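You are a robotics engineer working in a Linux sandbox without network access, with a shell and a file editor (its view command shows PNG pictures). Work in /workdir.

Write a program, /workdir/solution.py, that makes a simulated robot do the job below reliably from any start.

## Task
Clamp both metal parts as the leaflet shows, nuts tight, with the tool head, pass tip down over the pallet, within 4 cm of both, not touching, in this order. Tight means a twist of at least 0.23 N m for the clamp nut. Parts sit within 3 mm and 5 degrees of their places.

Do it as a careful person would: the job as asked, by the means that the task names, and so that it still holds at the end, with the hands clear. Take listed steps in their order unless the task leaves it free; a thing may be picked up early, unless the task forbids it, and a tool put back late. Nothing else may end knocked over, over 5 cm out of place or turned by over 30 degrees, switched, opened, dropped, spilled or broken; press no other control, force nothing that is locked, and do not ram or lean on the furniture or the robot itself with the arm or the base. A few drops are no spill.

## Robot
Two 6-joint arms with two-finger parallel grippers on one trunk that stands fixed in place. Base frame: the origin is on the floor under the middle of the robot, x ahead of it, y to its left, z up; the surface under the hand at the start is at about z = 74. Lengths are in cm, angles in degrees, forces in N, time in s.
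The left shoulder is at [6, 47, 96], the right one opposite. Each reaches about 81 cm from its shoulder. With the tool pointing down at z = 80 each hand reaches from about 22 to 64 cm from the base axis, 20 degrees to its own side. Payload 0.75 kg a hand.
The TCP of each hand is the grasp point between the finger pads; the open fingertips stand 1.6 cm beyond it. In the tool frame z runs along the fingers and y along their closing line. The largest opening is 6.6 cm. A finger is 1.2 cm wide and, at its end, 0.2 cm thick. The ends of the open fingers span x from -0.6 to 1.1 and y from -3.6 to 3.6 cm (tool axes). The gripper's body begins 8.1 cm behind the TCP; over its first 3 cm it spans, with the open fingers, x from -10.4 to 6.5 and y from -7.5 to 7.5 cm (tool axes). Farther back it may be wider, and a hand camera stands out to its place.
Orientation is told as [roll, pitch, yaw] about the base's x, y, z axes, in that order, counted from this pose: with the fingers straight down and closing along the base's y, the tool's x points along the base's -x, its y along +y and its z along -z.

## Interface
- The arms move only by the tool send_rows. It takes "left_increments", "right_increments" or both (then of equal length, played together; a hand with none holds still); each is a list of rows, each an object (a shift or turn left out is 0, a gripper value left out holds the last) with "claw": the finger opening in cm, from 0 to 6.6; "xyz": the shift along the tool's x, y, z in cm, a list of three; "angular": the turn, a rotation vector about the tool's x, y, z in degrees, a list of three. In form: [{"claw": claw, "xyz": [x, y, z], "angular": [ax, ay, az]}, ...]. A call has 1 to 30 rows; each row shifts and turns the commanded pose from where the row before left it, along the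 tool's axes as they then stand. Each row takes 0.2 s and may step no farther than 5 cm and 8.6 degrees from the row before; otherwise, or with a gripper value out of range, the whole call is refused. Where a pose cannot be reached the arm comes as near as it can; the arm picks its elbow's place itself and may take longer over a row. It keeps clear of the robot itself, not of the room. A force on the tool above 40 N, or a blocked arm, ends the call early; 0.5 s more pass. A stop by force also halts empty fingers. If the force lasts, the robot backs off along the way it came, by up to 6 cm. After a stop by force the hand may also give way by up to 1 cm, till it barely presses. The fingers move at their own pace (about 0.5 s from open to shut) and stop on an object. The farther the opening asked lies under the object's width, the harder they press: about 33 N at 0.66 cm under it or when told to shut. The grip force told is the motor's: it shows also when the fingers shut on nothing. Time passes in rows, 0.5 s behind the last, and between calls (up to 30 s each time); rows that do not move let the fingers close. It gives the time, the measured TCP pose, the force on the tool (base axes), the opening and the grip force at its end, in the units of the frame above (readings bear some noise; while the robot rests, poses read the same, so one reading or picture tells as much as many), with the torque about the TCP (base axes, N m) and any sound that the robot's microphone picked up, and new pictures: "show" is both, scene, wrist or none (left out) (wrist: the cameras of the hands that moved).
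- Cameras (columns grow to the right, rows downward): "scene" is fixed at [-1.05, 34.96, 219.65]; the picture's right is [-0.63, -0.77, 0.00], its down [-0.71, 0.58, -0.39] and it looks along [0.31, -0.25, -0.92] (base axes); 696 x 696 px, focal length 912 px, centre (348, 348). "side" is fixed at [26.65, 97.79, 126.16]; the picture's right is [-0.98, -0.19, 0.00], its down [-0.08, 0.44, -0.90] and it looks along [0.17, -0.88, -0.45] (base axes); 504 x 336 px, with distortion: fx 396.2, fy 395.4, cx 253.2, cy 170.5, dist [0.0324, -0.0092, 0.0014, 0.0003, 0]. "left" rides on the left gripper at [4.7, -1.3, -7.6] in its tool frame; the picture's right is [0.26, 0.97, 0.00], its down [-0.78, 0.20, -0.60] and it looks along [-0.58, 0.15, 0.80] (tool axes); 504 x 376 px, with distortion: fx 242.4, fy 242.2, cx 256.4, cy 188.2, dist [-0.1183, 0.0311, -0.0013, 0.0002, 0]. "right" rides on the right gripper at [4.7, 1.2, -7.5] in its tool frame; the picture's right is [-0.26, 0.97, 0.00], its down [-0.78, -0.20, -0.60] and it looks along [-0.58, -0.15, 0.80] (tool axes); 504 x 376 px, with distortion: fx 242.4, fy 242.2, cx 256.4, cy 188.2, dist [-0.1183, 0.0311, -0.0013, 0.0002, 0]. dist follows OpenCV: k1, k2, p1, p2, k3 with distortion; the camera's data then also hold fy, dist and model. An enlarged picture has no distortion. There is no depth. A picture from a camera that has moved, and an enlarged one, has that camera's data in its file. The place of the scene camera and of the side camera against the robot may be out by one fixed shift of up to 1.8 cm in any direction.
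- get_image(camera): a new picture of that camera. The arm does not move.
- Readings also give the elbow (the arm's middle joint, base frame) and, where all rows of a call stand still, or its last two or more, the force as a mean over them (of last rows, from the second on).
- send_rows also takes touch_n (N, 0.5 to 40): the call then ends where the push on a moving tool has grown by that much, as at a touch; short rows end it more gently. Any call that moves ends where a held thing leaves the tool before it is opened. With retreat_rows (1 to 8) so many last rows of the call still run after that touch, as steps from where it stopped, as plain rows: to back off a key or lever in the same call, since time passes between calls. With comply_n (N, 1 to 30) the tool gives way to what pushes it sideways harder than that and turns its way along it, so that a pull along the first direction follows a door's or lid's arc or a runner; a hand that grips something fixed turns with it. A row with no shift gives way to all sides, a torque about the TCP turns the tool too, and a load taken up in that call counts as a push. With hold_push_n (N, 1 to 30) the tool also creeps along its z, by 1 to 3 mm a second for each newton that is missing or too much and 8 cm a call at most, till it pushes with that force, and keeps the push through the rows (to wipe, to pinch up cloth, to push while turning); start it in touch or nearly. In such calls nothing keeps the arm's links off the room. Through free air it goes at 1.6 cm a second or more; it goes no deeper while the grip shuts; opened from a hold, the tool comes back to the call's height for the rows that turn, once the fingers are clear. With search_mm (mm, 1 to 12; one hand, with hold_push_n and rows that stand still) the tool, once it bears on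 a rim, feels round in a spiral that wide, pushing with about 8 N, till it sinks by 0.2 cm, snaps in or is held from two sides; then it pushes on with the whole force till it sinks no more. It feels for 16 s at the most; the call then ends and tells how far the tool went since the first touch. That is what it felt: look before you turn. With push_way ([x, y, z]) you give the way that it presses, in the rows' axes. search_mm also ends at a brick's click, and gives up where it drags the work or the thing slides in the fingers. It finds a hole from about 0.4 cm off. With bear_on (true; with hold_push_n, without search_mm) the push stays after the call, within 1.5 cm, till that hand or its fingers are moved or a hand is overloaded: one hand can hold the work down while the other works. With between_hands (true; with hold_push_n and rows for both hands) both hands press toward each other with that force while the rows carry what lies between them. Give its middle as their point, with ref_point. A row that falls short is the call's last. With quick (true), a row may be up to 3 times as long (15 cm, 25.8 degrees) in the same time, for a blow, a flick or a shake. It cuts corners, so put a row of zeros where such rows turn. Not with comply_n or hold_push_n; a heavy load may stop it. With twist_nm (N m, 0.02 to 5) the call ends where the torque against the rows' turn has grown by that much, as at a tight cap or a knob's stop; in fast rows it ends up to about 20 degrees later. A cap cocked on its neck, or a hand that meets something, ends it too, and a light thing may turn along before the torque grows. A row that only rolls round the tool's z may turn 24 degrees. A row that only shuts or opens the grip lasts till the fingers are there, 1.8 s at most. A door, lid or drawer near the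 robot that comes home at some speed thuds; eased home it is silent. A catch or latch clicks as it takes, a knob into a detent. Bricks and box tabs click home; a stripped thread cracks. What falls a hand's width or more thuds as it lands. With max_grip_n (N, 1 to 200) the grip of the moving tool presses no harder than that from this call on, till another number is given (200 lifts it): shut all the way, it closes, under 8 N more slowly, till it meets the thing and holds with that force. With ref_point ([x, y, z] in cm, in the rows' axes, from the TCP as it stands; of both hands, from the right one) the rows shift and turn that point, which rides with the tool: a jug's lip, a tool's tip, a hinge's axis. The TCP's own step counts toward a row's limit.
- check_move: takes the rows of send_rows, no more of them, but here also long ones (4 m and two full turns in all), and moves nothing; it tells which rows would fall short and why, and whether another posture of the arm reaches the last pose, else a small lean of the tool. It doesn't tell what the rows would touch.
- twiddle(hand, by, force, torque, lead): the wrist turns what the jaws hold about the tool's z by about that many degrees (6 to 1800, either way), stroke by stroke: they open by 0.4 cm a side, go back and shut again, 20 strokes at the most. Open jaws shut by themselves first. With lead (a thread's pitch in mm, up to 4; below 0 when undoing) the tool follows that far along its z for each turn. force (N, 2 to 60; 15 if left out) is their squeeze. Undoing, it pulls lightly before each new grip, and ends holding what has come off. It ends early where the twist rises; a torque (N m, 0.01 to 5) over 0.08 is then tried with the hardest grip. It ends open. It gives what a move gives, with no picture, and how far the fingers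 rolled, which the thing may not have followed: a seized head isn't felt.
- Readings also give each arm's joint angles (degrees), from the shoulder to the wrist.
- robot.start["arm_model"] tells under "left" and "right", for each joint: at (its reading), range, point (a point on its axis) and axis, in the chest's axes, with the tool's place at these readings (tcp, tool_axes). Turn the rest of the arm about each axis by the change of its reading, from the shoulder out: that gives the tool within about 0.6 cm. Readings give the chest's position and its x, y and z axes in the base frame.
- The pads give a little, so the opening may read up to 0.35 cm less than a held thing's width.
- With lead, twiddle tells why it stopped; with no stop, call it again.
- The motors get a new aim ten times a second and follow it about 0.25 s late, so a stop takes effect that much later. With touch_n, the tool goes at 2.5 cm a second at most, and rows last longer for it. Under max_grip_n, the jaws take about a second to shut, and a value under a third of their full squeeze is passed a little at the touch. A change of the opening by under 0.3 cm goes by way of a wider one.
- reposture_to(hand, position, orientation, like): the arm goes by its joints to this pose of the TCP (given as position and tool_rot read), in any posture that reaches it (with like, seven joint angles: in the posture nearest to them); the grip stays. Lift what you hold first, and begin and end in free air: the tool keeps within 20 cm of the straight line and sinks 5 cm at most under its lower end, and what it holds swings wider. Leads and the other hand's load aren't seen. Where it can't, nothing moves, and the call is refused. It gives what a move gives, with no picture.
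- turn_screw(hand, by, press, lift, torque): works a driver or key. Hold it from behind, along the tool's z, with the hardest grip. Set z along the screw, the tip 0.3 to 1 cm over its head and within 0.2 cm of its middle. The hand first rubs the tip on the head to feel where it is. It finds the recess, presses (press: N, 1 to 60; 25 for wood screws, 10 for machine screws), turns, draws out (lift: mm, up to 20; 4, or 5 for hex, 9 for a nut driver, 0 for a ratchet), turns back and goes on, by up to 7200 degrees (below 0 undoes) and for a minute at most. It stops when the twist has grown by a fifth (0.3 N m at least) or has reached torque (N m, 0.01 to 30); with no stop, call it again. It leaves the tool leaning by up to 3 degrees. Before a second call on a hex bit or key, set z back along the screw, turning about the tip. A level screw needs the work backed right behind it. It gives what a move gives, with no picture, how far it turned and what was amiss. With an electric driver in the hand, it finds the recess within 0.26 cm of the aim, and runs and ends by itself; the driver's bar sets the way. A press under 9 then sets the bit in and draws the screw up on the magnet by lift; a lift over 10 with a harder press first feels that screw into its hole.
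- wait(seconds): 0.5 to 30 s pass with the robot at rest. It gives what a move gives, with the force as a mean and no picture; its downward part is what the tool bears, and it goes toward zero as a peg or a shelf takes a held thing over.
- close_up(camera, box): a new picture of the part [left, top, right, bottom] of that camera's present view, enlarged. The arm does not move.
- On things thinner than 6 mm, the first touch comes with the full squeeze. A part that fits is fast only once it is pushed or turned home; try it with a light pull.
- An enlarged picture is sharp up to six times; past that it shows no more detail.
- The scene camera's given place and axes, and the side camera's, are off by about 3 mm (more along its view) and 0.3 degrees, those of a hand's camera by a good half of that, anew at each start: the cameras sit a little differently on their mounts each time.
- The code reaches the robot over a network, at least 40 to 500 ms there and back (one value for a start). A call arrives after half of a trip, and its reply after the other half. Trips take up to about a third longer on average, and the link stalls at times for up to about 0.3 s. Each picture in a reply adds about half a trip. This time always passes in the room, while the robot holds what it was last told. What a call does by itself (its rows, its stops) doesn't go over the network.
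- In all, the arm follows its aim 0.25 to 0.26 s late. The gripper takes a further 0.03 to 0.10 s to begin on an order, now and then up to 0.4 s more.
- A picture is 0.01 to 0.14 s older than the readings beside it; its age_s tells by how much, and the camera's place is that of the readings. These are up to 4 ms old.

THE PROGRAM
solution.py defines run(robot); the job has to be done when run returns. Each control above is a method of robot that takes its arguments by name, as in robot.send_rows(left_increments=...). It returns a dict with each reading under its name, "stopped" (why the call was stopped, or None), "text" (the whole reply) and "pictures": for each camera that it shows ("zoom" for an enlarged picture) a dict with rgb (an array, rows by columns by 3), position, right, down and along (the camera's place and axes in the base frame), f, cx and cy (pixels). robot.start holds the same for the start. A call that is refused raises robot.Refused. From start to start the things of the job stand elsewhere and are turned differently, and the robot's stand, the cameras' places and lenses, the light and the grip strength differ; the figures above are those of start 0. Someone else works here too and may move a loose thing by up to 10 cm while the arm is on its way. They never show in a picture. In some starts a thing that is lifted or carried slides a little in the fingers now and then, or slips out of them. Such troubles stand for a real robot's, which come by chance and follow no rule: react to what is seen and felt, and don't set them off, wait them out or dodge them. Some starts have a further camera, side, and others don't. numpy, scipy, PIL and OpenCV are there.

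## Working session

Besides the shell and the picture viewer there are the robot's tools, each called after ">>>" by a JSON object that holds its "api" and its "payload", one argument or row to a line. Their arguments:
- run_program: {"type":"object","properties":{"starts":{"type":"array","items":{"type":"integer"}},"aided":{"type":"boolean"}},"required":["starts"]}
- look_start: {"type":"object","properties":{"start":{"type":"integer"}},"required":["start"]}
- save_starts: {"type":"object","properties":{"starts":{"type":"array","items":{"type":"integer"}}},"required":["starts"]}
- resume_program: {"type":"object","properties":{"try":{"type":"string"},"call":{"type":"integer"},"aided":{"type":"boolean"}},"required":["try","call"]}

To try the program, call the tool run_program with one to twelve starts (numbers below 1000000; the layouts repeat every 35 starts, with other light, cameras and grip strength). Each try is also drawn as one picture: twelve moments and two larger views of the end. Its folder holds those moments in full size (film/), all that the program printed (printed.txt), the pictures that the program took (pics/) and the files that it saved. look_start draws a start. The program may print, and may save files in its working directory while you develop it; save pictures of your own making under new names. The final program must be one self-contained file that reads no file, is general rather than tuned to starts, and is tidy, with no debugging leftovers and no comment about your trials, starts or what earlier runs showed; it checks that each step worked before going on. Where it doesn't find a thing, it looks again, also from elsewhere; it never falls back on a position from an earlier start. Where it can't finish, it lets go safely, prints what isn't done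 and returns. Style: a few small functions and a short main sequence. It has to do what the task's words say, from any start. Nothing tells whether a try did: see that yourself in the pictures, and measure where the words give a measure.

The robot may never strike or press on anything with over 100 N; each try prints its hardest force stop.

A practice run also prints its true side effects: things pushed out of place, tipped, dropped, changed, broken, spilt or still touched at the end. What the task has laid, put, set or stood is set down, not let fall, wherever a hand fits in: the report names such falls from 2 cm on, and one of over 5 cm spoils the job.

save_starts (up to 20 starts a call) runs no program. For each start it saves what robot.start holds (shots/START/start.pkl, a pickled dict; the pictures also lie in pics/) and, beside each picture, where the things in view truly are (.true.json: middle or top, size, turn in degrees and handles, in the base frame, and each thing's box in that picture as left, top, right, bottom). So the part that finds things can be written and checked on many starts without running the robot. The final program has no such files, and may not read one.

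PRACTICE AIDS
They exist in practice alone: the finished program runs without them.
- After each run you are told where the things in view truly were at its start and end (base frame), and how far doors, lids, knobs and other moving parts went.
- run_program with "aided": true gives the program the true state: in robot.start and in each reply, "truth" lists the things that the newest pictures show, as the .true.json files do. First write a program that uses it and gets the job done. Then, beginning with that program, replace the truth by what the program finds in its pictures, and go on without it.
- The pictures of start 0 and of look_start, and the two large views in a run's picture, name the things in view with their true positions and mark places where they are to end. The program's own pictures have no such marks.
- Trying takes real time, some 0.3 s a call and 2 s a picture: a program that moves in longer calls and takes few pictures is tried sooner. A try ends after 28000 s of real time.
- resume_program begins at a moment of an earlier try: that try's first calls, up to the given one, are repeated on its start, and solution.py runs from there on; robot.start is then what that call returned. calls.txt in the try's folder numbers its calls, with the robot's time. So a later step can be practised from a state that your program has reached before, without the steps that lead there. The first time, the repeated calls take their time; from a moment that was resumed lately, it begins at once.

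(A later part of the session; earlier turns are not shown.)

```bash
cd /workdir; cat src/k_handle.py
```

```text
# ---------------------------------------------------------------- taking and leaving things

def look_at(bench, arm, thing, margin):
    """A picture of a thing, which knows what else stands in it."""
    return arm.look(frame(thing.middle, max(thing.kind.radius, 2.5) + margin), bench.blockers(-0.2, thing))


def fit_thing(kind, place, view, off, tilt):
    """Fit a thing that may be this far from a pose, and tilted by so much."""
    found = fit_roughly_known(kind.shape, place, view, [off, off, 0.3, tilt, tilt, 8],
                              off * view.f / length(apply(place, kind.middle) - view.eye), WIDE_REACHES)
    note('thing', kind.name, found.support, found.count, spot(found.place) - spot(place), turn_of(found.place @ inverse(place)), view=view, items=[(kind.shape, found.place)])
    return found


def shows_crease(view, place):
    """Whether the picture has a step of tone where the bevel begins on a strap in this pose."""
    points = apply(place, stack(np.linspace(1.0, 2.2, 25)[:, None], np.linspace(-0.9, 0.9, 13)[None], 1.2))
    seen = view.sees(points.reshape(-1, 3)).reshape(25, 13).all(0)
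    tones = view.sample(view.tones, view.project(points))[:, seen]
    steps = tones[4:] - tones[:-4]
    return seen.sum() > 4 and length(np.median(steps[4:-4] - (steps[:-8] + steps[8:]) / 2, 1)).max() > 0.06


def tell_face(view, strap):
    """Take a strap that lies flat to be face up if its bevel shows or has shown, and else to be on its back."""
    kind = strap.kind
    face_up = strap.place if strap.place[2, 2] > 0 else strap.place @ kind.over
    strap.bevel_seen |= shows_crease(view, face_up) or shows_crease(view, face_up @ kind.end_for_end)
    strap.place = face_up if strap.bevel_seen else face_up @ kind.over
    note('FACE', strap.bevel_seen)


def recognise(bench, arm, thing):
    """Make sure from close by that the thing is there and rests as it was taken to, and correct its pose."""
    view = look_at(bench, arm, thing, 1.6)
    thing.looks += 1
    fits = [fit_thing(thing.kind, place, view, 1.6, 4) for place in thing.kind.twins(thing.place)]
    found = max(fits, key=lambda found: found.support + 0.03 * thing.looks * (found is fits[0]))
    if found.support < 0.62 and thing.kind is not TOOL:
        rival = identify(bench, view, np.array([*thing.middle[:2], bench.floor.level(thing.middle)]))
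        mine = likeness(view, unexplained(bench, view), thing.kind, found)
        note('rival', mine, *((rival.kind.name, rival.likeness, rival.middle - thing.middle, rival.place[2, 2]) if rival else ()))
        if rival and rival.likeness > mine + 0.12 and overlap(rival, thing):
            bench.things[bench.things.index(thing)] = rival
            return False
    if found.support < 0.33:
        raise Failed(f'the {thing.kind.name} is not where it was')
    before, thing.place = thing.place, found.place
    if isinstance(thing.kind, Strap) and thing.kind in bench.fallen and abs(thing.place[2, 2]) > 0.8:
        tell_face(view, thing)
    return length(thing.middle - apply(before, thing.kind.middle)) < 1.2 and turn_between(before, thing.place) < 12


def holds(arm, thing):
    return thing.grip is not None and abs(arm.width - thing.width) < 0.45 and arm.squeeze > 8


def sight_held(bench, arm, thing):
    """Look at the thing in the hand, and correct its pose there if it has clearly slid or swung."""
    if not holds(arm, thing):
        raise Failed(f'the {thing.kind.name} slipped out')
    shape, grip = thing.kind.shape, thing.grip
    middle = apply(arm.tool @ grip, thing.kind.middle)
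    view = arm.look(frame(middle, max(thing.kind.radius, 2.5) + 0.5), [(PALLET, bench.pallet, -0.1)]).within(arm.tool)
    stayed = fit(shape, grip, [view], [0.1, 0.04, 0.1, 0.3, 0.5, 0.3], PINCH)
    slides = shift(*np.mgrid[-0.9:1:0.15, :1, -0.9:1:0.15].reshape(3, -1))
    starts = [best_move(shape, about(PINCH, stack(0, 0, 0, 0, tilt, 0)) @ grip, view, slides) for tilt in range(-36, 37, 6)]
    starts = [grip] + [place for _, place in sorted(starts, key=lambda start: -start[0])[:4]]

    def merit(found):
        change = 0.003 * turn_between(found.place, grip) + 0.08 * length(apply(found.place @ inverse(grip), PINCH) - PINCH)
        return found.support * min(1, found.count / max(stayed.count, 1)) ** 0.5 - change - 0.04 * (found is not stayed)

    found = max([stayed] + [fit(shape, start, [view], [0.3, 0.08, 0.25, 1, 6, 1], PINCH, WIDE_REACHES) for start in starts],
                key=merit)
    note('held', thing.kind.name, found.support, stayed.support, found.count, apply(found.place @ inverse(grip), PINCH) - PINCH, turn_of(found.place @ inverse(grip)), '' if found is stayed else 'LOOSE', view=view, items=[(shape, found.place)])
    if found.support > 0.35:
        thing.grip = found.place


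def squared(kind, grip):
    """The pose in the hand after the closing fingers have turned the thing square and centred it."""
    if kind.round:
        now = axis(grip, 2)
        wanted = unit(now * (1, 0, 1))
    else:
        now = axis(grip, 1 + np.abs(grip[1, 1:3]).argmax())
        wanted = np.array([0, np.sign(now[1]), 0])
    grip = about(PINCH, np.r_[0, 0, 0, np.degrees(np.cross(now, wanted))]) @ grip
    return shift(y=-apply(grip, kind.middle)[1]) @ grip


def opening_for(relief, tool, width):
    """The opening with the most room round a thing that keeps the fingers off its neighbours."""
    openings = np.minimum(width + np.array([1.8, 1.4, 1.0, 0.6]), OPEN)
    room = np.array([relief.clearance(tool, opening) for opening in openings])
    return openings[np.argmax(room >= min(0, room.max() - 0.1))]


def moved_along(tool, motion):
    """The tool's pose with its pinch moved along with a thing, and turned with it about the upright only."""
    pinch = apply(tool, PINCH)
    return about(pinch, np.r_[apply(motion, pinch) - pinch, 0, 0, turn_of(motion)[2]]) @ tool


def pick(bench, thing, move):
    """Take the thing up and learn how it lies in the hand. False if it turns out to need another plan."""
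    arm, planned = move.arm, inverse(thing.place)
    opening = opening_for(bench.relief(thing), move.tool, move.width)
    take_turn(bench, arm)
    travel(arm, backed_off(move.tool, 5.5), bench.relief(), claw=OPEN)
    if not recognise(bench, arm, thing):
        return False
    glide(arm, backed_off(moved_along(move.tool, thing.place @ planned), 2.5), claw=opening)
    found = fit_thing(thing.kind, thing.place, look_at(bench, arm, thing, 0.5), 0.5, 2)
    if found.support < 0.3:
        raise Failed(f'the {thing.kind.name} is not where it was')
    thing.place = found.place
    if settle(arm, moved_along(move.tool, thing.place @ planned), PINCH) > 0.45:
        raise Failed(f'the hand does not get at the {thing.kind.name}')
    grip = squared(thing.kind, inverse(arm.tool) @ thing.place)
    arm.grip(0)
    note('gripped', arm.width, move.width, arm.reply[arm.side + '_finger_force'])
    if not move.width - 0.55 < arm.width < move.width + 0.35:
        arm.grip(opening)
        raise Failed(f'the fingers missed the {thing.kind.name}')
    thing.source, thing.place, thing.grip, thing.width = thing.place, None, grip, arm.width
    arm.weight = thing.kind.weight
    glide(arm, shift(z=3.6) @ arm.tool)
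    sight_held(bench, arm, thing)
    return True


def holding_costs(bench, arm, thing, goal, relief):
    """The cost of holding the thing at the goal as it lies in the hand, for each of its symmetries."""
    tools = np.array(goal.places)[:, None] @ thing.kind.symmetries @ inverse(thing.grip)
    return np.max([tool_costs(arm, thing.kind, shift(z=0.2) @ row, np.full(len(row), thing.width), relief, goal.headroom,
                              goal.most_lean + 12, goal.most_slope + 12) for row in tools], 0)


def carry_over(bench, arm, thing, goal, height):
    """Carry the held thing to this height over the goal, turned in the way that suits the arm best."""
    for _ in range(3):
        costs = holding_costs(bench, arm, thing, goal, bench.relief())
        if not np.isfinite(costs.min()):
            raise Failed(f'the {thing.kind.name} lies badly in the hand')
        grip = thing.grip = thing.grip @ inverse(thing.kind.symmetries[costs.argmin()])
        travel(arm, shift(z=height) @ goal.places[0] @ inverse(grip), bench.relief(), apply(grip, thing.kind.points))
        sight_held(bench, arm, thing)
        if turn_between(grip, thing.grip) < 5:
            return


def hover(bench, arm, thing, place, gap):
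    """Bring the held thing to this height over a pose close by, and see how it lies in the hand."""
    tool = shift(z=0.2) @ place @ inverse(thing.grip)
    if not np.isfinite(tool_costs(arm, thing.kind, tool[None], np.array([thing.width]), bench.relief(), gap, 90)[0]):
        raise Failed(f'the {thing.kind.name} has slid too far in the hand')
    glide(arm, shift(z=gap) @ place @ inverse(thing.grip))
    sight_held(bench, arm, thing)


def lower(arm, thing, place, entry, floor, offsets=()):
    """Ease the held thing down to a pose, kept over its middle, till it bears lightly on something.

    entry is the height at which it meets its hole or pin, and floor the one that it goes no lower than. Where it
    is held up, it feels for the way on at the offsets.
    """
    offset, offsets, waits = np.zeros(2), list(offsets), 0
    for _ in range(60):
        point = spot(arm.tool @ thing.grip)
        *miss, height = point - spot(place)
        note('  low', point - spot(place), arm.push())
        if arm.push() > 0.8:
            if height < 0.35 or not offsets:
                return
            offset, step = offsets.pop(0), 0
        elif (0.05 < height - entry < 0.45 or height < floor + 0.25) and length(miss - offset) > 0.06 and waits < 3:
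            step, waits = 0, waits + 1
        elif height < floor:
            return
        else:
            step, waits = np.clip(min(abs(height - entry), height - floor) - 0.2, 0.2, 0.45), max(waits - 2, 0)
        if arm.nudge(shift(*offset, height - step) @ place @ inverse(thing.grip), point):
            return


def let_go(bench, arm, thing, place):
    """Ease the pressure, open the fingers and draw them off."""
    thing.place, thing.grip = place, None
    if arm.push() > 0.4:
        arm.relax()
    arm.grip(opening_for(bench.relief(thing), arm.tool, arm.width + 0.2))
    rise(arm, 4)


def put_down(bench, arm, thing, place):
    carry_over(bench, arm, thing, Goal([place]), 3)
    hover(bench, arm, thing, place, 1)
    lower(arm, thing, place, -2, -0.7)
    reached = arm.tool @ thing.grip
    note('down', spot(reached) - spot(place), turn_of(reached @ inverse(place)))
    let_go(bench, arm, thing, shift(z=place[2, 3] - reached[2, 3]) @ reached)
    if isinstance(thing.kind, Strap) and 0.2 < place[2, 2] < 0.8:
        seek_anew(bench, thing, thing.middle)
    else:
        recognise(bench, arm, thing)
    return True


def set_aside(bench, arm, thing, *liked):
    """Put the held thing down: in one of the liked poses if the arm can do that, or else on a free spot."""
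    relief, liked = bench.relief(), [*liked, thing.source]
    places = liked + [place for middle in (spot(arm.tool)[:2], (36, 22 * arm.sign))
                      for place in stopovers(bench, thing.kind, relief, thing.kind.rests[:2], middle, 5)]
    costs = np.array([holding_costs(bench, arm, thing, Goal([place]), relief).min() + 4 * (abs(place[2, 2]) < 0.8)
                      for place in places])
    costs[:len(liked)] -= 3 * np.arange(len(liked), 0, -1)
    for k in np.argsort(costs)[:3]:
        try:
            return put_down(bench, arm, thing, places[k])
        except Failed as trouble:
            note('TROUBLE aside', trouble)
            if not holds(arm, thing):
                raise
    unload(bench, arm, thing)
    raise Failed(f'the {thing.kind.name} could not be set down as it should rest')


def unload(bench, arm, thing):
    """Feel down to a free spot with the held thing as it hangs, and let go of it there."""
    points = apply(thing.grip, thing.kind.points)
    point = free_spots(bench, bench.relief(), 2, (36, 22 * arm.sign), 1)[0]
    travel(arm, stance(arm, point + (points[:, 2].max() + 3) * UP), bench.relief(), points)
    place = shift(z=-3) @ arm.tool @ thing.grip
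    lower(arm, thing, place, -4, -3)
    let_go(bench, arm, thing, place)


# ---------------------------------------------------------------- fitting things to the pallet

FEELING = 0.22 * np.array([(-1, 0), (-0.5, 0.87), (0.5, 0.87), (1, 0), (0.5, -0.87), (-0.5, -0.87), (-1, 0), (0, 0)])


def line_up(bench, arm, thing, place, gap):
    """Bring the held thing to this height over a pose in the pallet's frame, and see where both truly are."""
    hover(bench, arm, thing, bench.pallet @ place, gap)
    near = frame(spot(bench.pallet @ place), 5.5 + thing.kind.radius)
    if not (sight_pallet(bench, arm, thing, near) or sight_pallet(bench, arm, thing)):
        note('UNSEEN')
    note('lined', spot(arm.tool @ thing.grip) - spot(bench.pallet @ place), turn_of(arm.tool @ thing.grip @ inverse(bench.pallet @ place)))


def sight_seated(bench, arm, thing, seat):
    """Fit the thing in or just over its seat."""
    sight_pallet(bench, arm, points=frame(thing.middle, 9)) or sight_pallet(bench, arm)
    thing.place = bench.pallet @ seat.place
    view = look_at(bench, arm, thing, 1.0)
    return max((fit_thing(thing.kind, shift(z=z) @ thing.place, view, 0.4, 2) for z in (0, seat.entry / 2, seat.entry)),
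               key=lambda found: found.support - 0.05 * distance(found.place, thing.place))


def is_seated(bench, arm, thing, seat):
    """Whether the thing shows in its seat, from here or else from two other sides."""
    for twist in (60, -60, None):
        found = sight_seated(bench, arm, thing, seat)
        off = inverse(thing.place) @ found.place
        turned = length(turn_of(off)[:2] if thing.kind.round else turn_of(off))
        note('SEATED', thing.kind.name, found.support, apply(off, thing.kind.middle) - thing.kind.middle, turn_of(off))
        if found.support > 0.33 and length(apply(off, thing.kind.middle) - thing.kind.middle) < 0.5 and turned < 6:
            return True
        if twist is not None:
            go_and_view(bench, arm, thing.middle, 18, twist)
    if found.support < 0.45:
        raise Failed(f'the {thing.kind.name} is not in its place')
    thing.place = found.place
    return False


def fit_in(bench, arm, thing, seat):
    """Set the held thing into its seat. A strap is not pressed down, as it would slide along its slot."""
    slotted = isinstance(thing.kind, Strap)
    for _ in range(4):
        carry_over(bench, arm, thing, seat_goal(bench, seat), seat.entry + 3)
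        watch_pallet(bench, arm, thing)
        for gap in (1.6, 0.8):
            line_up(bench, arm, thing, seat.place, seat.entry + gap)
        place, outward = bench.pallet @ seat.place, turn(z=heading(spot(arm.tool) - arm.shoulder))[:2, :2]
        lower(arm, thing, place, seat.entry, 0.25 if slotted else -0.9, FEELING @ outward.T)
        sight_held(bench, arm, thing)
        tool, height = arm.tool, (arm.tool @ thing.grip)[2, 3] - place[2, 3]
        note('LOWERED', thing.kind.name, spot(arm.tool @ thing.grip) - spot(place), turn_of(arm.tool @ thing.grip @ inverse(place)), arm.reply[arm.side + '_wrist_force'])
        if height < 0.55:
            let_go(bench, arm, thing, place)
            thing.fitted = is_seated(bench, arm, thing, seat)
            if thing.fitted and slotted:
                centre_strap(bench, arm, thing, seat, shift(z=-height) @ tool)
            return thing.fitted
        note('MISSED')
        glide(arm, shift(z=seat.entry + 2 - height) @ tool)
    raise Failed(f'the {thing.kind.name} does not go in')


def centre_strap(bench, arm, strap, seat, tool):
    """Take a strap anew with the tool in this pose, and shift it till the stud is in the middle of its slot."""
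    for _ in range(4):
        found = sight_seated(bench, arm, strap, seat)
        off = spot(inverse(strap.place) @ found.place)[0]
        note('CENTRE', off)
        if abs(off) < 0.18:
            return
        travel(arm, backed_off(tool, 3), bench.relief(), claw=opening_for(bench.relief(strap), tool, strap.width))
        if settle(arm, tool, PINCH) < 0.45:
            arm.grip(0)
            goal = pose(-off * axis(strap.place, 0)) @ arm.tool
            for _ in range(4):
                arm.nudge(goal, apply(arm.tool, PINCH))
                if length((apply(arm.tool, PINCH) - apply(goal, PINCH))[:2]) < 0.06:
                    break
        let_go(bench, arm, strap, strap.place)
    print(f'A {strap.kind.name} may lie off the middle of its slot.')


# ---------------------------------------------------------------- tightening and the tool's pass

NUT_OPENING, STROKE = 4.2, 120
SNUG, TIGHT = 0.15, 0.27
PADS = np.array([0.25, 0.0, 1.6])


def turning_pose(bench, nut):
    """The arm, and its tool's pose, that holds a nut most nearly upright, with the fingertips past its head."""
    leans = np.arange(0, 45, 1.5)
    tips = stack(*spot(nut.place)[:2], TABLE + THREAD_END + 1.15 + 0.02 * leans)
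    choices = []
    for arm in bench.arms:
        tools = stance(arm, tips, leans) @ pose(-PADS)
        costs = np.maximum(strain(arm, tools), strain(arm, shift(z=3) @ tools)) + leans / 3
        choices.append((costs.min(), arm, tools[costs.argmin()]))
    return min(choices, key=lambda choice: choice[0])[1:]


def take_nut(arm, tool, twist):
    """Take hold of a nut with the last joint at this angle. A hand that has crept off is first set over it anew."""
    if length(apply(arm.tool, (0, 0, 1.6)) - apply(tool, (0, 0, 1.6))) > 0.5:
        arm.roll(0, claw=NUT_OPENING)
        glide(arm, backed_off(tool, 2))
        if settle(arm, tool, PADS) > 0.55:
            raise Failed('the hand does not get at a clamp nut')
        arm.relax()
    arm.roll(twist, claw=NUT_OPENING)
    arm.grip(0)
    if not 2.2 < arm.width < 3.3:
        raise Failed('the fingers missed a clamp nut')


def turn_nut(arm, twist, step, **options):
    """Turn the held nut till the last joint is at this angle. True if the call's own limit of torque ended that."""
    before = arm.joints(arm.read)[5]
    stopped = arm.roll(twist, step, **options)
    note('stroke', arm.joints(arm.read)[5] - before, arm.twisting(), arm.width, spot(arm.tool), arm.squeeze, arm.reply[arm.side + '_wrist_force'], stopped and stopped[30:70])
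    if stopped and 'torque' not in stopped:
        raise Failed('the hand is stopped at a clamp nut')
    return bool(stopped)


def run_down(arm, tool):
    """Turn a nut stroke by stroke till it is snug, and then bit by bit as hard as the grip allows, or amply hard.

    Tells the twist that it has held against, as a mean over three steps.
    """
    best, tries = 0, 0
    for _ in range(28):
        take_nut(arm, tool, -STROKE / 2)
        if turn_nut(arm, STROKE / 2, 11, twist_nm=SNUG) or arm.twisting() > SNUG + 0.1:
            take_nut(arm, tool, -30)
            torques = [0, 0]
            for twist in range(-25, 21, 5):
                turn_nut(arm, twist, 2)
                torques.append(arm.twisting())
                best = max(best, np.mean(torques[-3:]))
                if best > np.clip(0.0135 * arm.squeeze, TIGHT + 0.02, 0.36):
                    return best
            tries += best > TIGHT
            if tries == 2:
                break
    return best


def sight_nut(bench, arm, nut):
    """See how far down its stud a nut is."""
    sight_pallet(bench, arm, points=frame(nut.middle, 9)) or sight_pallet(bench, arm)
    down = shift(z=TABLE + THREAD_END - nut.place[2, 3]) @ nut.place
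    view = look_at(bench, arm, nut, 0.8)
    found = max((fit(NUT.shape, shift(z=z) @ down, [view], [0.07, 0.07, 0.3, 0.3, 0.3, 1]) for z in (0, 0.25, 0.5, 0.75)),
                key=lambda found: found.support)
    note('NUT', found.support, spot(found.place) - spot(down), view=view, items=[(NUT.shape, found.place)])
    if found.support > 0.3:
        nut.place = shift(z=np.clip(found.place[2, 3] - down[2, 3], 0, THREAD_START - THREAD_END)) @ down


def tighten(bench, nut):
    """Turn a nut down till it both feels tight and shows at the end of its way."""
    for _ in range(4):
        arm, tool = turning_pose(bench, nut)
        note('turning', arm.side, angle(axis(tool, 2), -UP), arm.joints(arm.misreading.reading(tool)), spot(tool))
        grasp, twist = inverse(bench.pallet) @ tool, 0
        take_turn(bench, arm)
        try:
            travel(arm, backed_off(tool, 4), bench.relief(), claw=NUT_OPENING)
            watch_pallet(bench, arm)
            glide(arm, backed_off(bench.pallet @ grasp, 2.5))
            sight_pallet(bench, arm, points=frame(nut.middle, 8))
            twist = run_down(arm, bench.pallet @ grasp)
            note('TWIST', twist)
        except Failed as trouble:
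            note('TROUBLE', trouble)
        arm.roll(0, claw=NUT_OPENING)
        rise(arm, 2.5)
        rise(arm, 2, OPEN)
        sight_nut(bench, arm, nut)
        down = nut.place[2, 3] < TABLE + THREAD_END + 0.3
        if down and twist > TIGHT:
            return
    if not down:
        raise Failed('a clamp nut does not run down')
    print('A clamp nut is down, but it did not feel tight.')


def pass_over(bench, arm, tool):
    """Pass the held tool head, tip down, just over both metal parts, a little higher over the nut between them."""
    places = sorted(PASS, key=lambda place: length(spot(bench.pallet @ place) - arm.shoulder))
    carry_over(bench, arm, tool, pass_goal(bench, places), 4)
    watch_pallet(bench, arm, tool)
    for place in places:
        for gap in (2.5, 1.0):
            line_up(bench, arm, tool, place, gap)
        lower(arm, tool, bench.pallet @ place, -2, 0.2)
        sight_held(bench, arm, tool)
        tip = inverse(bench.pallet) @ arm.tool @ tool.grip
        note('TIP', spot(tip) - spot(place), angle(axis(tip, 2), UP))
        if distance(tip, place) > 0.8 or angle(axis(tip, 2), UP) > 10:
            raise Failed('the tool head did not get over a part')
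        hover(bench, arm, tool, bench.pallet @ place, 2.5)
    return True
```

```bash
cd /workdir; cat src/i_plan.py src/m_job.py src/z_main.py src/g_pallet.py src/h_kinds.py
```

```text
# ---------------------------------------------------------------- choosing hands, grasps and stops on the way

MOVE_COST = 3.0


def tool_costs(arm, kind, tools, widths, relief, headroom=4.0, most_lean=63, most_slope=100):
    """How bad each of these poses is for taking or leaving a thing, with a straight rise above it."""
    costs = np.full(len(tools), np.inf)
    lean, slant = angle(axis(tools, 2), -UP), np.abs(90 - angle(axis(tools, 1), UP))
    span = length(apply(tools, (0, 0, -WRIST)) - arm.shoulder)
    sight = angle(tools[:, :3, :3] @ unit(PINCH - spot(arm.mount)), -UP)
    chosen = np.flatnonzero((lean < most_lean) & (slant < 41) & (sight < most_slope) & (span < SPAN + 2))
    if not len(chosen):
        return costs
    costs[chosen] = np.maximum(*(strain(arm, shift(z=z) @ tools[chosen], kind.weight) for z in (0, headroom)))
    costs += (lean / 32) ** 2 + (slant / 14) ** 2 + (np.maximum(sight - 35, 0) / 40) ** 2
    for width in np.unique(widths):
        chosen = np.flatnonzero(np.isfinite(costs) & (widths == width))
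        tight, wide = (relief.clearance(tools[chosen], min(width + more, OPEN)) for more in (0.6, 1.8))
        room = relief.over(apply(tools[chosen], body_points(width)), relief.wide).min(-1)
        costs[chosen] += np.select([(tight < -0.6) | (room < 0.4), tight < 0], [np.inf, 4 - 40 * tight]) + 1.5 * (wide < 0)
        costs[chosen] += np.clip(2.2 - room, 0, 2) ** 2 + np.abs(arm.joints(tools[chosen])[:, 5]) / 600
    return costs


@dataclass
class Goal:
    """The poses that a thing is to be brought to in one grasp, with the free way up from them, and how far the
    fingers and the camera may point away from straight down there."""
    places: list
    headroom: float = 4.0
    most_lean: float = 63
    most_slope: float = 100


def leaving_costs(bench, kind, goal, relief):
    """For each arm and grasp: the least cost of holding the thing at the goal."""
    widths = np.repeat(kind.widths, len(kind.symmetries))
    costs = [np.max([tool_costs(arm, kind, (place @ kind.symmetries @ kind.grasps[:, None]).reshape(-1, 4, 4), widths,
                                relief, goal.headroom, goal.most_lean, goal.most_slope) for place in goal.places], 0) for arm in bench.arms]
    return np.reshape(costs, (-1, len(kind.symmetries))).min(1)


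def taking_costs(bench, thing, relief):
    """For each arm and grasp: the least cost of taking the thing where it lies, and the tool's pose for that."""
    kind = thing.kind
    tools = thing.place @ kind.symmetries @ kind.grasps[:, None, None] @ SLANTED[:, None]
    tools = tools.reshape(len(kind.grasps), -1, 4, 4)
    widths = np.repeat(kind.widths, tools.shape[1])
    costs = np.repeat(kind.costs, len(kind.symmetries), 1)
    for missed in bench.misses:
        if length(spot(missed) - thing.middle) < kind.radius + 3:
            costs += 3 * np.exp(-(turn_between(missed, tools) / 30) ** 2 - (distance(missed, tools) / 2) ** 2)
    costs = np.vstack([costs + tool_costs(arm, kind, tools.reshape(-1, 4, 4), widths, relief).reshape(costs.shape)
                       for arm in bench.arms])
    return costs.min(1), tools[np.arange(len(costs)) % len(tools), costs.argmin(1)]


def free_spots(bench, relief, radius, middle=(38, 0), count=10):
    """Roomy spots on the table or on a board, first those near the middle."""
    cells = np.stack(np.meshgrid(*map(np.arange, relief.CELLS), indexing='ij'), -1)
    points = np.dstack([relief.CORNER + relief.STEP * cells, relief.height])
    bare = on_grid(cv2.morphologyEx(bench.bare.astype(np.uint8), cv2.MORPH_CLOSE, np.ones((7, 7))) & bench.table, points)
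    flats = (bare & (np.abs(relief.height - level) < 0.2) for level in (TABLE, TABLE + BOARD))
    room = sum(cv2.distanceTransform(flat, cv2.DIST_L2, 5) for flat in flats)[::2, ::2].ravel() * relief.STEP
    points = points[::2, ::2].reshape(-1, 3)
    worth = np.minimum(room - radius, 3) - length((points[:, :2] - middle) * (0.12, 0.2))
    worth[(room < radius + 0.8) | (points[:, 0] > 64) | (np.abs(points[:, 1]) > 60)] = -np.inf
    spots = []
    while len(spots) < count and np.isfinite(worth.max()):
        spots.append(points[worth.argmax()])
        worth[length(points - spots[-1]) < 3.5 + len(spots)] = -np.inf
    return spots


def stopovers(bench, kind, relief, rests, *where):
    """Poses in which the thing can be put down to be taken up anew."""
    return [pose(point) @ turn(z=yaw) @ rest for point in free_spots(bench, relief, min(kind.radius, 5), *where)
            for rest in rests for yaw in kind.yaws(rest)[::2]
            if relief.over(apply(pose(point) @ turn(z=yaw) @ rest, kind.points), relief.wide).min() > -0.1]


@dataclass
class Move:
    """One carry: the arm, the tool's pose for taking, the width it grips, and the stopover (None for the goal)."""
    cost: float
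    arm: Arm
    tool: np.ndarray
    width: float
    stopover: np.ndarray


def costs_at(bench, kind, poses, relief, most_lean=63):
    """For each of these poses, and each arm and grasp: the cost of holding the thing there."""
    costs = [leaving_costs(bench, kind, Goal([place], most_lean=most_lean), relief) for place in poses]
    return np.reshape(costs, (-1, 2 * len(kind.grasps)))


def plan_move(bench, thing, goal):
    """The first carry of the cheapest series that brings the thing to the goal, or a strap onto its underside."""
    kind, relief = thing.kind, bench.relief(thing)
    thing.place = shift(z=bench.floor.settling(apply(thing.place, kind.points))) @ thing.place
    taking, tools = taking_costs(bench, thing, relief)
    upright = (thing.place @ kind.symmetries)[:, 2, 2].max() > 0.8
    onward, targets = leaving_costs(bench, kind, goal, relief), [None] * len(taking)
    rests = kind.rests[:1 if upright else 2]
    tips = stopovers(bench, kind, relief, kind.tips(thing.place)) if isinstance(kind, Strap) and not upright else []
    if tips:
        costs = costs_at(bench, kind, tips, relief, 72)
        onward, targets, rests = costs.min(0), [tips[k] for k in costs.argmin(0)], kind.odd_rests
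    if (taking + onward).min() > MOVE_COST + taking.min() + onward.min():
        poses = stopovers(bench, kind, relief, rests)
        costs = costs_at(bench, kind, poses, relief)
        for _ in range(3 if poses else 0):
            via = costs + (costs + np.tile(kind.costs[:, 0], 2) + onward).min(1)[:, None] + MOVE_COST
            targets = [poses[k] if better else old
                       for k, better, old in zip(via.argmin(0), via.min(0) < onward, targets)]
            onward = np.minimum(onward, via.min(0))
    best = np.argmin(taking + onward)
    return Move((taking + onward)[best], bench.arms[best // len(kind.grasps)], tools[best],
                kind.widths[best % len(kind.grasps)], targets[best])


def seat_goal(bench, seat):
    return Goal([bench.pallet @ seat.place], seat.entry + 3, 47)


def pass_goal(bench, places=PASS):
    return Goal([bench.pallet @ place for place in places], 3, 85, 68)


# ---------------------------------------------------------------- the job

def lacking(bench, kind):
    return sum(thing.kind is kind for thing in bench.things) < STOCK[kind]


def seek_anew(bench, thing, point):
    """Strike off a thing that has gone, and look for it round a point."""
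    kind = thing.kind
    bench.things = [other for other in bench.things if other is not thing]
    if thing.source is not None:
        bench.fallen.add(kind)
    for x, y, twist in ((0, 0, None), (0, 11, None), (0, -11, None), (10, 0, 60), (-10, 0, -60)):
        if lacking(bench, kind):
            scan_about(bench, point + (x, y, 0), twist)
    for x in sorted((-14, -5, 5, 14), key=lambda x: length(apply(bench.pallet, (x, 0, 0)) - point)):
        if lacking(bench, kind) and length((apply(bench.pallet, (x, 0, 0)) - point)[:2]) < 25:
            scan_deck(bench, kind, x)


def choose(bench, kind, goal):
    """The thing of this kind that is easiest to bring to the goal, with its first move."""
    for offset, twist in ((0, None), (7, -50), (-5, 70)):
        if not bench.loose(kind):
            survey(bench, offset, twist)
    wanted = STOCK[kind] - sum(thing.kind is kind and thing.fitted for thing in bench.things)
    things = sorted(bench.loose(kind), key=lambda thing: -thing.likeness)[:wanted]
    if not things:
        raise Failed(f'no {kind.name} is to be found')
    return min(((thing, plan_move(bench, thing, goal)) for thing in things), key=lambda choice: choice[1].cost)


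def recover(bench, arm, thing, *liked):
    """Put the thing down if it is still held, or else find it anew."""
    if holds(arm, thing):
        try:
            return set_aside(bench, arm, thing, *liked)
        except Failed:
            if holds(arm, thing):
                raise
    seek_anew(bench, thing, spot(arm.tool) if thing.place is None else thing.middle)


def deliver(bench, kind, goal, finish):
    """Bring a thing of this kind to the goal, by stopovers where one grasp won't do, and finish with it there."""
    for _ in range(16):
        thing, move = choose(bench, kind, goal)
        note('PLAN', thing.kind.name, thing.middle, thing.likeness, move.cost, move.arm.side, angle(axis(move.tool, 2), -UP), None if move.stopover is None else spot(move.stopover))
        try:
            if not np.isfinite(move.cost):
                raise Failed(f'no hand gets at the {kind.name}')
            if pick(bench, thing, move):
                if move.stopover is not None:
                    put_down(bench, move.arm, thing, move.stopover)
                elif finish(bench, move.arm, thing):
                    return move.arm, thing
        except Failed as trouble:
            note('TROUBLE', trouble)
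            if thing.fitted:
                return move.arm, thing
            bench.misses.append(move.tool)
            recover(bench, move.arm, thing)
    raise Failed(f'the {kind.name} could not be brought to its place')


def fill(bench, seat):
    _, thing = deliver(bench, seat.kind, seat_goal(bench, seat), functools.partial(fit_in, seat=seat))
    if seat.kind is NUT:
        tighten(bench, thing)


def pass_tool(bench):
    home = choose(bench, TOOL, pass_goal(bench))[0].place
    recover(bench, *deliver(bench, TOOL, pass_goal(bench), pass_over), home)
    lies = choose(bench, TOOL, Goal([home]))[0].place
    note('HOME', spot(lies) - spot(home), angle(axis(lies, 2), axis(home, 2)))
    if distance(lies, home) > 3 or angle(axis(lies, 2), axis(home, 2)) > 18:
        deliver(bench, TOOL, Goal([home]), functools.partial(put_down, place=home))


def take_stock(bench):
    learn_bench(bench)
    survey(bench)
    if any(lacking(bench, kind) for kind in STOCK):
        survey(bench, 7, -50)
    note('STOCK', *(f'{t.kind.name}{t.middle.round(1)}/{angle(axis(t.place, 2), UP):.0f}/{t.likeness:.2f}' for t in bench.things))


def withdraw(bench):
    """Set down what a hand still holds, and take both hands away."""
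    for arm in sorted(bench.arms, key=lambda arm: arm.tool[1, 3] * arm.sign):
        try:
            for thing in bench.things:
                if holds(arm, thing):
                    unload(bench, arm, thing)
            park(bench, arm)
        except (Failed, arm.robot.Refused) as trouble:
            print(f'The {arm.side} hand is not withdrawn: {trouble}.')


def run(robot):
    bench = Bench([Arm(robot, 'left'), Arm(robot, 'right')])
    steps = [('finding the things', take_stock),
             *((f'fitting a {seat.kind.name}', functools.partial(fill, seat=seat)) for seat in seats()),
             ('passing the tool head over the parts', pass_tool)]
    for done, (_, step) in enumerate(steps):
        try:
            step(bench)
        except (Failed, robot.Refused) as trouble:
            print(f'Stopped: {trouble}. Not done: {", ".join(name for name, _ in steps[done:])}.')
            break
    withdraw(bench)


# ---------------------------------------------------------------- finding the pallet and learning the hands

def fit_hand(arm):
    """Learn from a picture of the open fingers how the camera sits on the gripper."""
    shape = hand_shape(arm.width)
    view = arm.look(apply(arm.tool, [(0, -4.6, 1.6), (0, 4.6, 1.6), (2, 0, -1)]))
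    view.camera, view.blockers = arm.mount, []
    best = max((fit(shape, moved_in_view(view, np.eye(4), pixels, False), [view], [0.3] * 3 + [0.05] * 3, view.eye,
                    (8, 8, 6, 6, 4, 3, 2, 2, 1.5)) for _, pixels in best_shifts(shape, np.eye(4), view, 24, 3)),
               key=lambda found: found.support)
    if best.support > 0.6:
        arm.mount = inverse(best.place) @ arm.mount
    return best.support > 0.6


def fit_roughly_known(shape, place, view, spread, reach, reaches=REACHES):
    """Fit a shape that may show up to reach pixels from where it is expected."""
    seen = view.edges(shape, place)[0]
    if len(seen) < 12:
        return Fit(place, 0.0, 0)
    starts = [pixels for _, pixels in best_shifts(shape, place, view, reach, 2)] if reach else [np.zeros(2)]
    middle = pose(apply(place, seen.mean(0)))
    fits = [fit(shape, moved_in_view(view, middle, pixels) @ inverse(middle) @ place, [view], spread, spot(middle), reaches)
            for pixels in starts]
    best = max(fits, key=lambda found: found.support)
    best.pivot = spot(middle)
    return best


def find_pallet(view):
    """The pallet's pose as this view tells it, from its pale deck; None unless its edges agree."""
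    grid = stack(np.arange(20, 60, 0.5)[:, None], np.arange(-45, 45, 0.5)[None], TABLE + DECK)
    pale, seen = view.chart(np.log(view.rgb[..., ::2].min(-1).astype(np.float32) + 10), grid)
    if seen.sum() < 2000:
        return None
    signs = seen * np.tanh((pale - np.percentile(pale[seen], 40) - 0.4) / 0.15)
    place = find_slabs(signs, grid, (38.4, 13), range(0, 180, 3))[0][1] @ shift(z=-DECK)
    worse, better = sorted((fit_roughly_known(PALLET, place @ turn(z=yaw), view, [1.5] * 3 + [3] * 3, 14)
                            for yaw in (0, 180)), key=lambda found: found.support)
    clear = better.support > max(0.6, worse.support + 0.05) and better.count > 250
    return better.place if clear else None


def seek_pallet(view, place):
    """Fit the pallet where it may have been pushed or turned from a pose."""
    shifts = shift(*np.mgrid[-9:9.1:0.3, -9:9.1:0.3, :1].reshape(3, -1))
    starts = sorted((best_move(PALLET, place @ turn(z=yaw), view, shifts) for yaw in range(-14, 15, 2)),
                    key=lambda start: -start[0])
    return max((fit_roughly_known(PALLET, start, view, [1, 1, 0.5, 1, 1, 3], 8) for _, start in starts[:4]),
               key=lambda found: found.support)


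def sight_pallet(bench, arm, held=None, points=None):
    """Look at the pallet, and learn how the hand truly lies or that the pallet has moved. False if it isn't seen."""
    view = arm.look(points, [blocker for blocker in bench.blockers(0.15) if blocker[0] is not PALLET]
                    + ([] if held is None else [(held.kind.shape, arm.tool @ held.grip, 0.25)]))
    spread, depth = arm.misreading.spread(arm.read), view.eye[2] - TABLE - DECK
    off, turned = spread[:3].max(), spread[3:].max()
    off += depth * np.radians(turned)
    found = max((fit_roughly_known(PALLET, bench.pallet, view, [2 * off] * 3 + [2 * turned] * 3, reach)
                 for reach in (0, np.clip(2.5 * off * view.f / depth, 8, 48))), key=lambda found: found.support)
    if found.support < 0.62 and points is None:
        found = max(found, seek_pallet(view, bench.pallet), key=lambda found: found.support)
    note('pallet', arm.side, found.support, found.count, spot(found.place) - spot(bench.pallet), turn_of(found.place @ inverse(bench.pallet)), view=view, items=[(PALLET, found.place)])
    if found.support < 0.62 or found.count < 60 or distance(found.place, bench.pallet) > 14:
        return False
    motion = found.place @ inverse(bench.pallet)
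    slid, swung = length((apply(motion, found.pivot) - found.pivot)[:2]), abs(turn_of(motion)[2])
    if slid > 0.4 + 2 * off or swung > 1 + 2 * turned:
        if found.count < 150:
            return False
        note('PALLET MOVED', off, turned)
        bench.move_pallet(found.place)
    arm.misreading.learn(arm.read, bench.pallet @ inverse(found.place) @ arm.tool, found.information, found.pivot)
    return True


def watch_pallet(bench, arm, held=None):
    """Make sure, from higher up if need be, that the pallet still stands under the hand as it did."""
    before = bench.pallet
    for _ in range(3):
        if sight_pallet(bench, arm, held):
            if distance(before, bench.pallet) + turn_between(before, bench.pallet) / 4 > 1.5:
                raise Failed('the pallet has moved')
            return
        note('UNSEEN wide')
        rise(arm, 5)
    raise Failed('the pallet is not to be seen')


def locate_pallet(bench):
    for arm, x in itertools.product(bench.arms, (42, 35, 50)):
        take_turn(bench, arm)
        goal = viewpoint(arm, (x, 0, TABLE + DECK), 38, bench.relief(), twist=-40 * arm.sign)
        if goal is None:
            continue
        travel(arm, goal, bench.relief())
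        place = find_pallet(arm.look())
        if place is not None:
            bench.move_pallet(place)
            return arm
    raise Failed('the pallet is not to be seen')


def learn_hand(bench, arm):
    """Show the pallet to the hand's camera from several sides."""
    take_turn(bench, arm)
    middle, along = apply(bench.pallet, (0, 0, DECK)), axis(bench.pallet, 0) * np.sign(axis(bench.pallet, 0)[1])
    hand_known, sightings = False, 0
    for out, reach, twist, lean in ((6, 34, -40, 0), (12, 28, 45, -10), (10, 26, -110, 10), (2, 26, -15, 30),
                                    (12, 22, 0, 0)):
        goal = viewpoint(arm, middle + out * arm.sign * along, reach, bench.relief(), twist * arm.sign, lean)
        if goal is not None:
            travel(arm, goal, bench.relief(), claw=OPEN)
            hand_known = hand_known or fit_hand(arm)
            sightings += hand_known and sight_pallet(bench, arm)
    if sightings < 2:
        raise Failed(f'the {arm.side} camera does not make out the pallet')


# ---------------------------------------------------------------- the loose things and how to hold them

SPINS = turn(z=np.arange(0, 360, 15))
HALF_TURNS = turn(z=np.array([0, 180]))
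PINCH = np.array([0.3, 0.0, 1.2])
SLANTS = np.array([0, -8, 8, -16, 16, -24, 24])
SLANTED = about(PINCH, stack(0, 0, 0, SLANTS, 0, 0))


class Kind:
    """A kind of loose thing: its shape, the turns that leave it the same, how it can rest and be held, its weight.

    A hold is a frame between the fingers, the width along its y, and how far the fingertips reach past it;
    the best come first. Each gives a grasp for each lean. A grasp may begin aslant, as the fingers square it.
    """

    def __init__(self, name, shape, symmetries, rests, holds, leans, weight=0.0):
        self.name, self.shape, self.symmetries, self.weight = name, shape, symmetries, weight
        self.round = len(symmetries) >= len(SPINS)
        self.points = np.vstack([shape.points, shape.extent()])[::3]
        low, high = shape.extent().min(0), shape.extent().max(0)
        self.middle, self.radius = (low + high) / 2, length(shape.extent() - (low + high) / 2).max()
        self.core = self.middle + 0.6 * (self.points - self.middle)
        self.rests = [self.resting(turn(y=tilt)) for tilt in rests]
        grasps = [(hold @ turn(y=180 + lean) @ turn(z=flip) @ shift(-PINCH[0], 0, bite - 1.6), width, rank ** 0.7)
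                  for rank, (hold, width, bite) in enumerate(holds) for lean in leans
                  for flip in ((0,) if len(symmetries) > 1 else (0, 180))]
        grasps = [grasp for grasp in grasps if all(self.fits(grasp[0] @ shift(x), grasp[1] + 0.15) for x in (-0.1, 0.1))]
        self.grasps, self.widths, ranks = (np.array(part) for part in zip(*grasps))
        fitting = [[self.fits(grasp @ slanted, width + 1) for slanted in SLANTED] for grasp, width, _ in grasps]
        self.costs = np.where(fitting, ranks[:, None] + (SLANTS / 10) ** 2, np.inf)

    def fits(self, grasp, opening):
        return self.shape.gap(apply(grasp, np.vstack([finger_points(opening), body_points(opening)]))).min() > 0

    def yaws(self, rest):
        """The headings, in steps, that make a difference to it as it rests like that."""
        if self.round and abs(rest[2, 2]) > 0.9:
            return [0]
        return range(0, 180 if len(self.symmetries) in (2, 2 * len(SPINS)) else 360, 15)

    def lies(self, fallen):
        """The poses in which it may lie at the origin."""
        return np.array([turn(z=yaw) @ rest for rest in self.rests_after(fallen) for yaw in self.yaws(rest)])

    def rests_after(self, fallen):
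        return self.rests

    def twins(self, place):
        """This pose and those that look much like it."""
        return [place]

    def spread(self, place, off):
        """How far it may be from a pose at rest. Only long and lying things rest aslant."""
        return [off, off, 0.08, 0.4, 0.4, 8] if self.radius < 2.5 and abs(place[2, 2]) > 0.9 else [off, off, 0.15, 4, 4, 8]

    def resting(self, turned):
        """The pose, turned like that, with its foot on the level of the origin and its middle over that."""
        middle = apply(turned, self.middle)
        return shift(-middle[0], -middle[1], -apply(turned, self.shape.extent())[:, 2].min()) @ turned


class Strap(Kind):
    """A strap may come to lie on its side or its back if it falls. Stood on an edge in one of its tips, it topples
    onto its underside."""

    def __init__(self, name, tail, symmetries, places):
        holds = [(shift(x, 0, z), 2.4, bite) for z, bite in ((0.6, 0.25), (0.9, 0.15)) for x in places]
        holds += [(shift(places[0], 0.75 * side, 0.6) @ turn(x=-90 * side), 1.2, 0.3) for side in (-1, 1)]
        holds += [(shift(x, 0, 0.5) @ turn(x=180), 2.4, 0.2) for x in places[1:]]
        super().__init__(name, strap_shape(tail), symmetries, (0,), holds, UPRIGHT)
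        self.odd_rests = [self.resting(turn(x=roll)) for roll in (-90, 90, 180)]
        self.end_for_end, self.over = about(self.middle, np.array([(0, 0, 0, 0, 0, 180), (0, 0, 0, 180, 0, 0)]))

    def tips(self, place):
        tilts = ((-54, 0), (54, 0)) if place[2, 2] > -0.5 else ((0, -70), (0, 70))
        return [self.resting(turn(*tilt)) for tilt in tilts]

    def rests_after(self, fallen):
        return self.rests + self.odd_rests[:2 * fallen]

    def twins(self, place):
        return [place, place @ self.end_for_end] if len(self.symmetries) == 1 and abs(place[2, 2]) > 0.8 else [place]


ANY_LEAN, UPRIGHT = np.arange(-180, 180, 7.5), np.arange(-52.5, 53, 7.5)
PIN = Kind('dowel pin', pin_shape(), np.vstack([SPINS, shift(z=2.6) @ turn(y=180) @ SPINS]), (0, 90),
           [(shift(z=2.0), 1.2, 0.25)], np.arange(-90, 91, 7.5))
POST = Kind('heel post', post_shape(), SPINS, (0, 90, 180),
            [(shift(z=1.9), 2.2, 0.3), (shift(z=0.25), 1.0, 0.2)], ANY_LEAN)
NUT = Kind('clamp nut', nut_shape(), SPINS, (0, 90, 180),
           [(shift(z=2.0), 2.8, 0.5), (shift(z=0.3), 1.7, 0.3)], ANY_LEAN)
HUB = Kind('hub blank', hub_shape(), SPINS, (0,), [(shift(z=2.6), 5.2, 0.5)], UPRIGHT, 1.4)
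INSERT = Kind('tread insert', insert_shape(), HALF_TURNS, (0,),
              [(shift(x, 0, 1.3), 5.4, 0.5) for x in (0, -1, 1)], UPRIGHT, 2.9)
LONG = Strap('long strap', 4.1, np.eye(4)[None], (-0.6, -2.6, 1.1))
SHORT = Strap('short strap', 2.9, HALF_TURNS, (0, -1.2, 1.2))
TOOL = Kind('tool head', tool_shape(), SPINS, (90,), [(shift(z=8.95), 4.6, 0.8)], ANY_LEAN, 3.5)
PARTS = (PIN, POST, NUT, HUB, INSERT, LONG, SHORT)
STOCK = {PIN: 2, POST: 2, NUT: 3, HUB: 1, INSERT: 1, LONG: 2, SHORT: 1, TOOL: 1}


@dataclass(eq=False)
class Thing:
    """A thing of the job, how well and how often it was made out, and for a strap whether its bevel has shown.

    While it is held it has no place but a grip, its pose in the hand, with the fingers' width and the pose that it
    was taken from.
    """
    kind: Kind
    place: np.ndarray
    likeness: float = 1.0
    fitted: bool = False
    looks: int = 0
    bevel_seen: bool = False
    grip: np.ndarray = None
    width: float = None
    source: np.ndarray = None

    @property
    def middle(self):
        return apply(self.place, self.kind.middle)


@dataclass(eq=False)
class Seat:
    """Where a thing belongs, in the pallet's frame, and how far above that it first meets its hole or pin."""
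    kind: Kind
    place: np.ndarray
    entry: float


PASS = [shift(x, 0, DECK + PART_HEIGHT + 1.4) for x in (INSERT_MIDDLE, HUB_PIN)]


def seats():
    """The places on the pallet, in the leaflet's order."""
    strap = DECK + LEDGE
    return ([Seat(PIN, shift(x, 0, DECK - 1.4), 1.4) for x in PIN_HOLES]
            + [Seat(INSERT, shift(INSERT_MIDDLE, 0, DECK), 1.2), Seat(HUB, shift(HUB_PIN, 0, DECK), 1.2)]
            + [Seat(POST, shift(x, 0, DECK - 1.2), 1.2) for x in POST_HOLES]
            + [Seat(kind, shift(x, 0, strap) @ turn(z=yaw), STUD_TOP - strap)
               for kind, x, yaw in zip((LONG, SHORT, LONG), STUDS, (0, 0, 180))]
            + [Seat(NUT, shift(x, 0, THREAD_START), STUD_TOP - THREAD_START) for x in STUDS])
```

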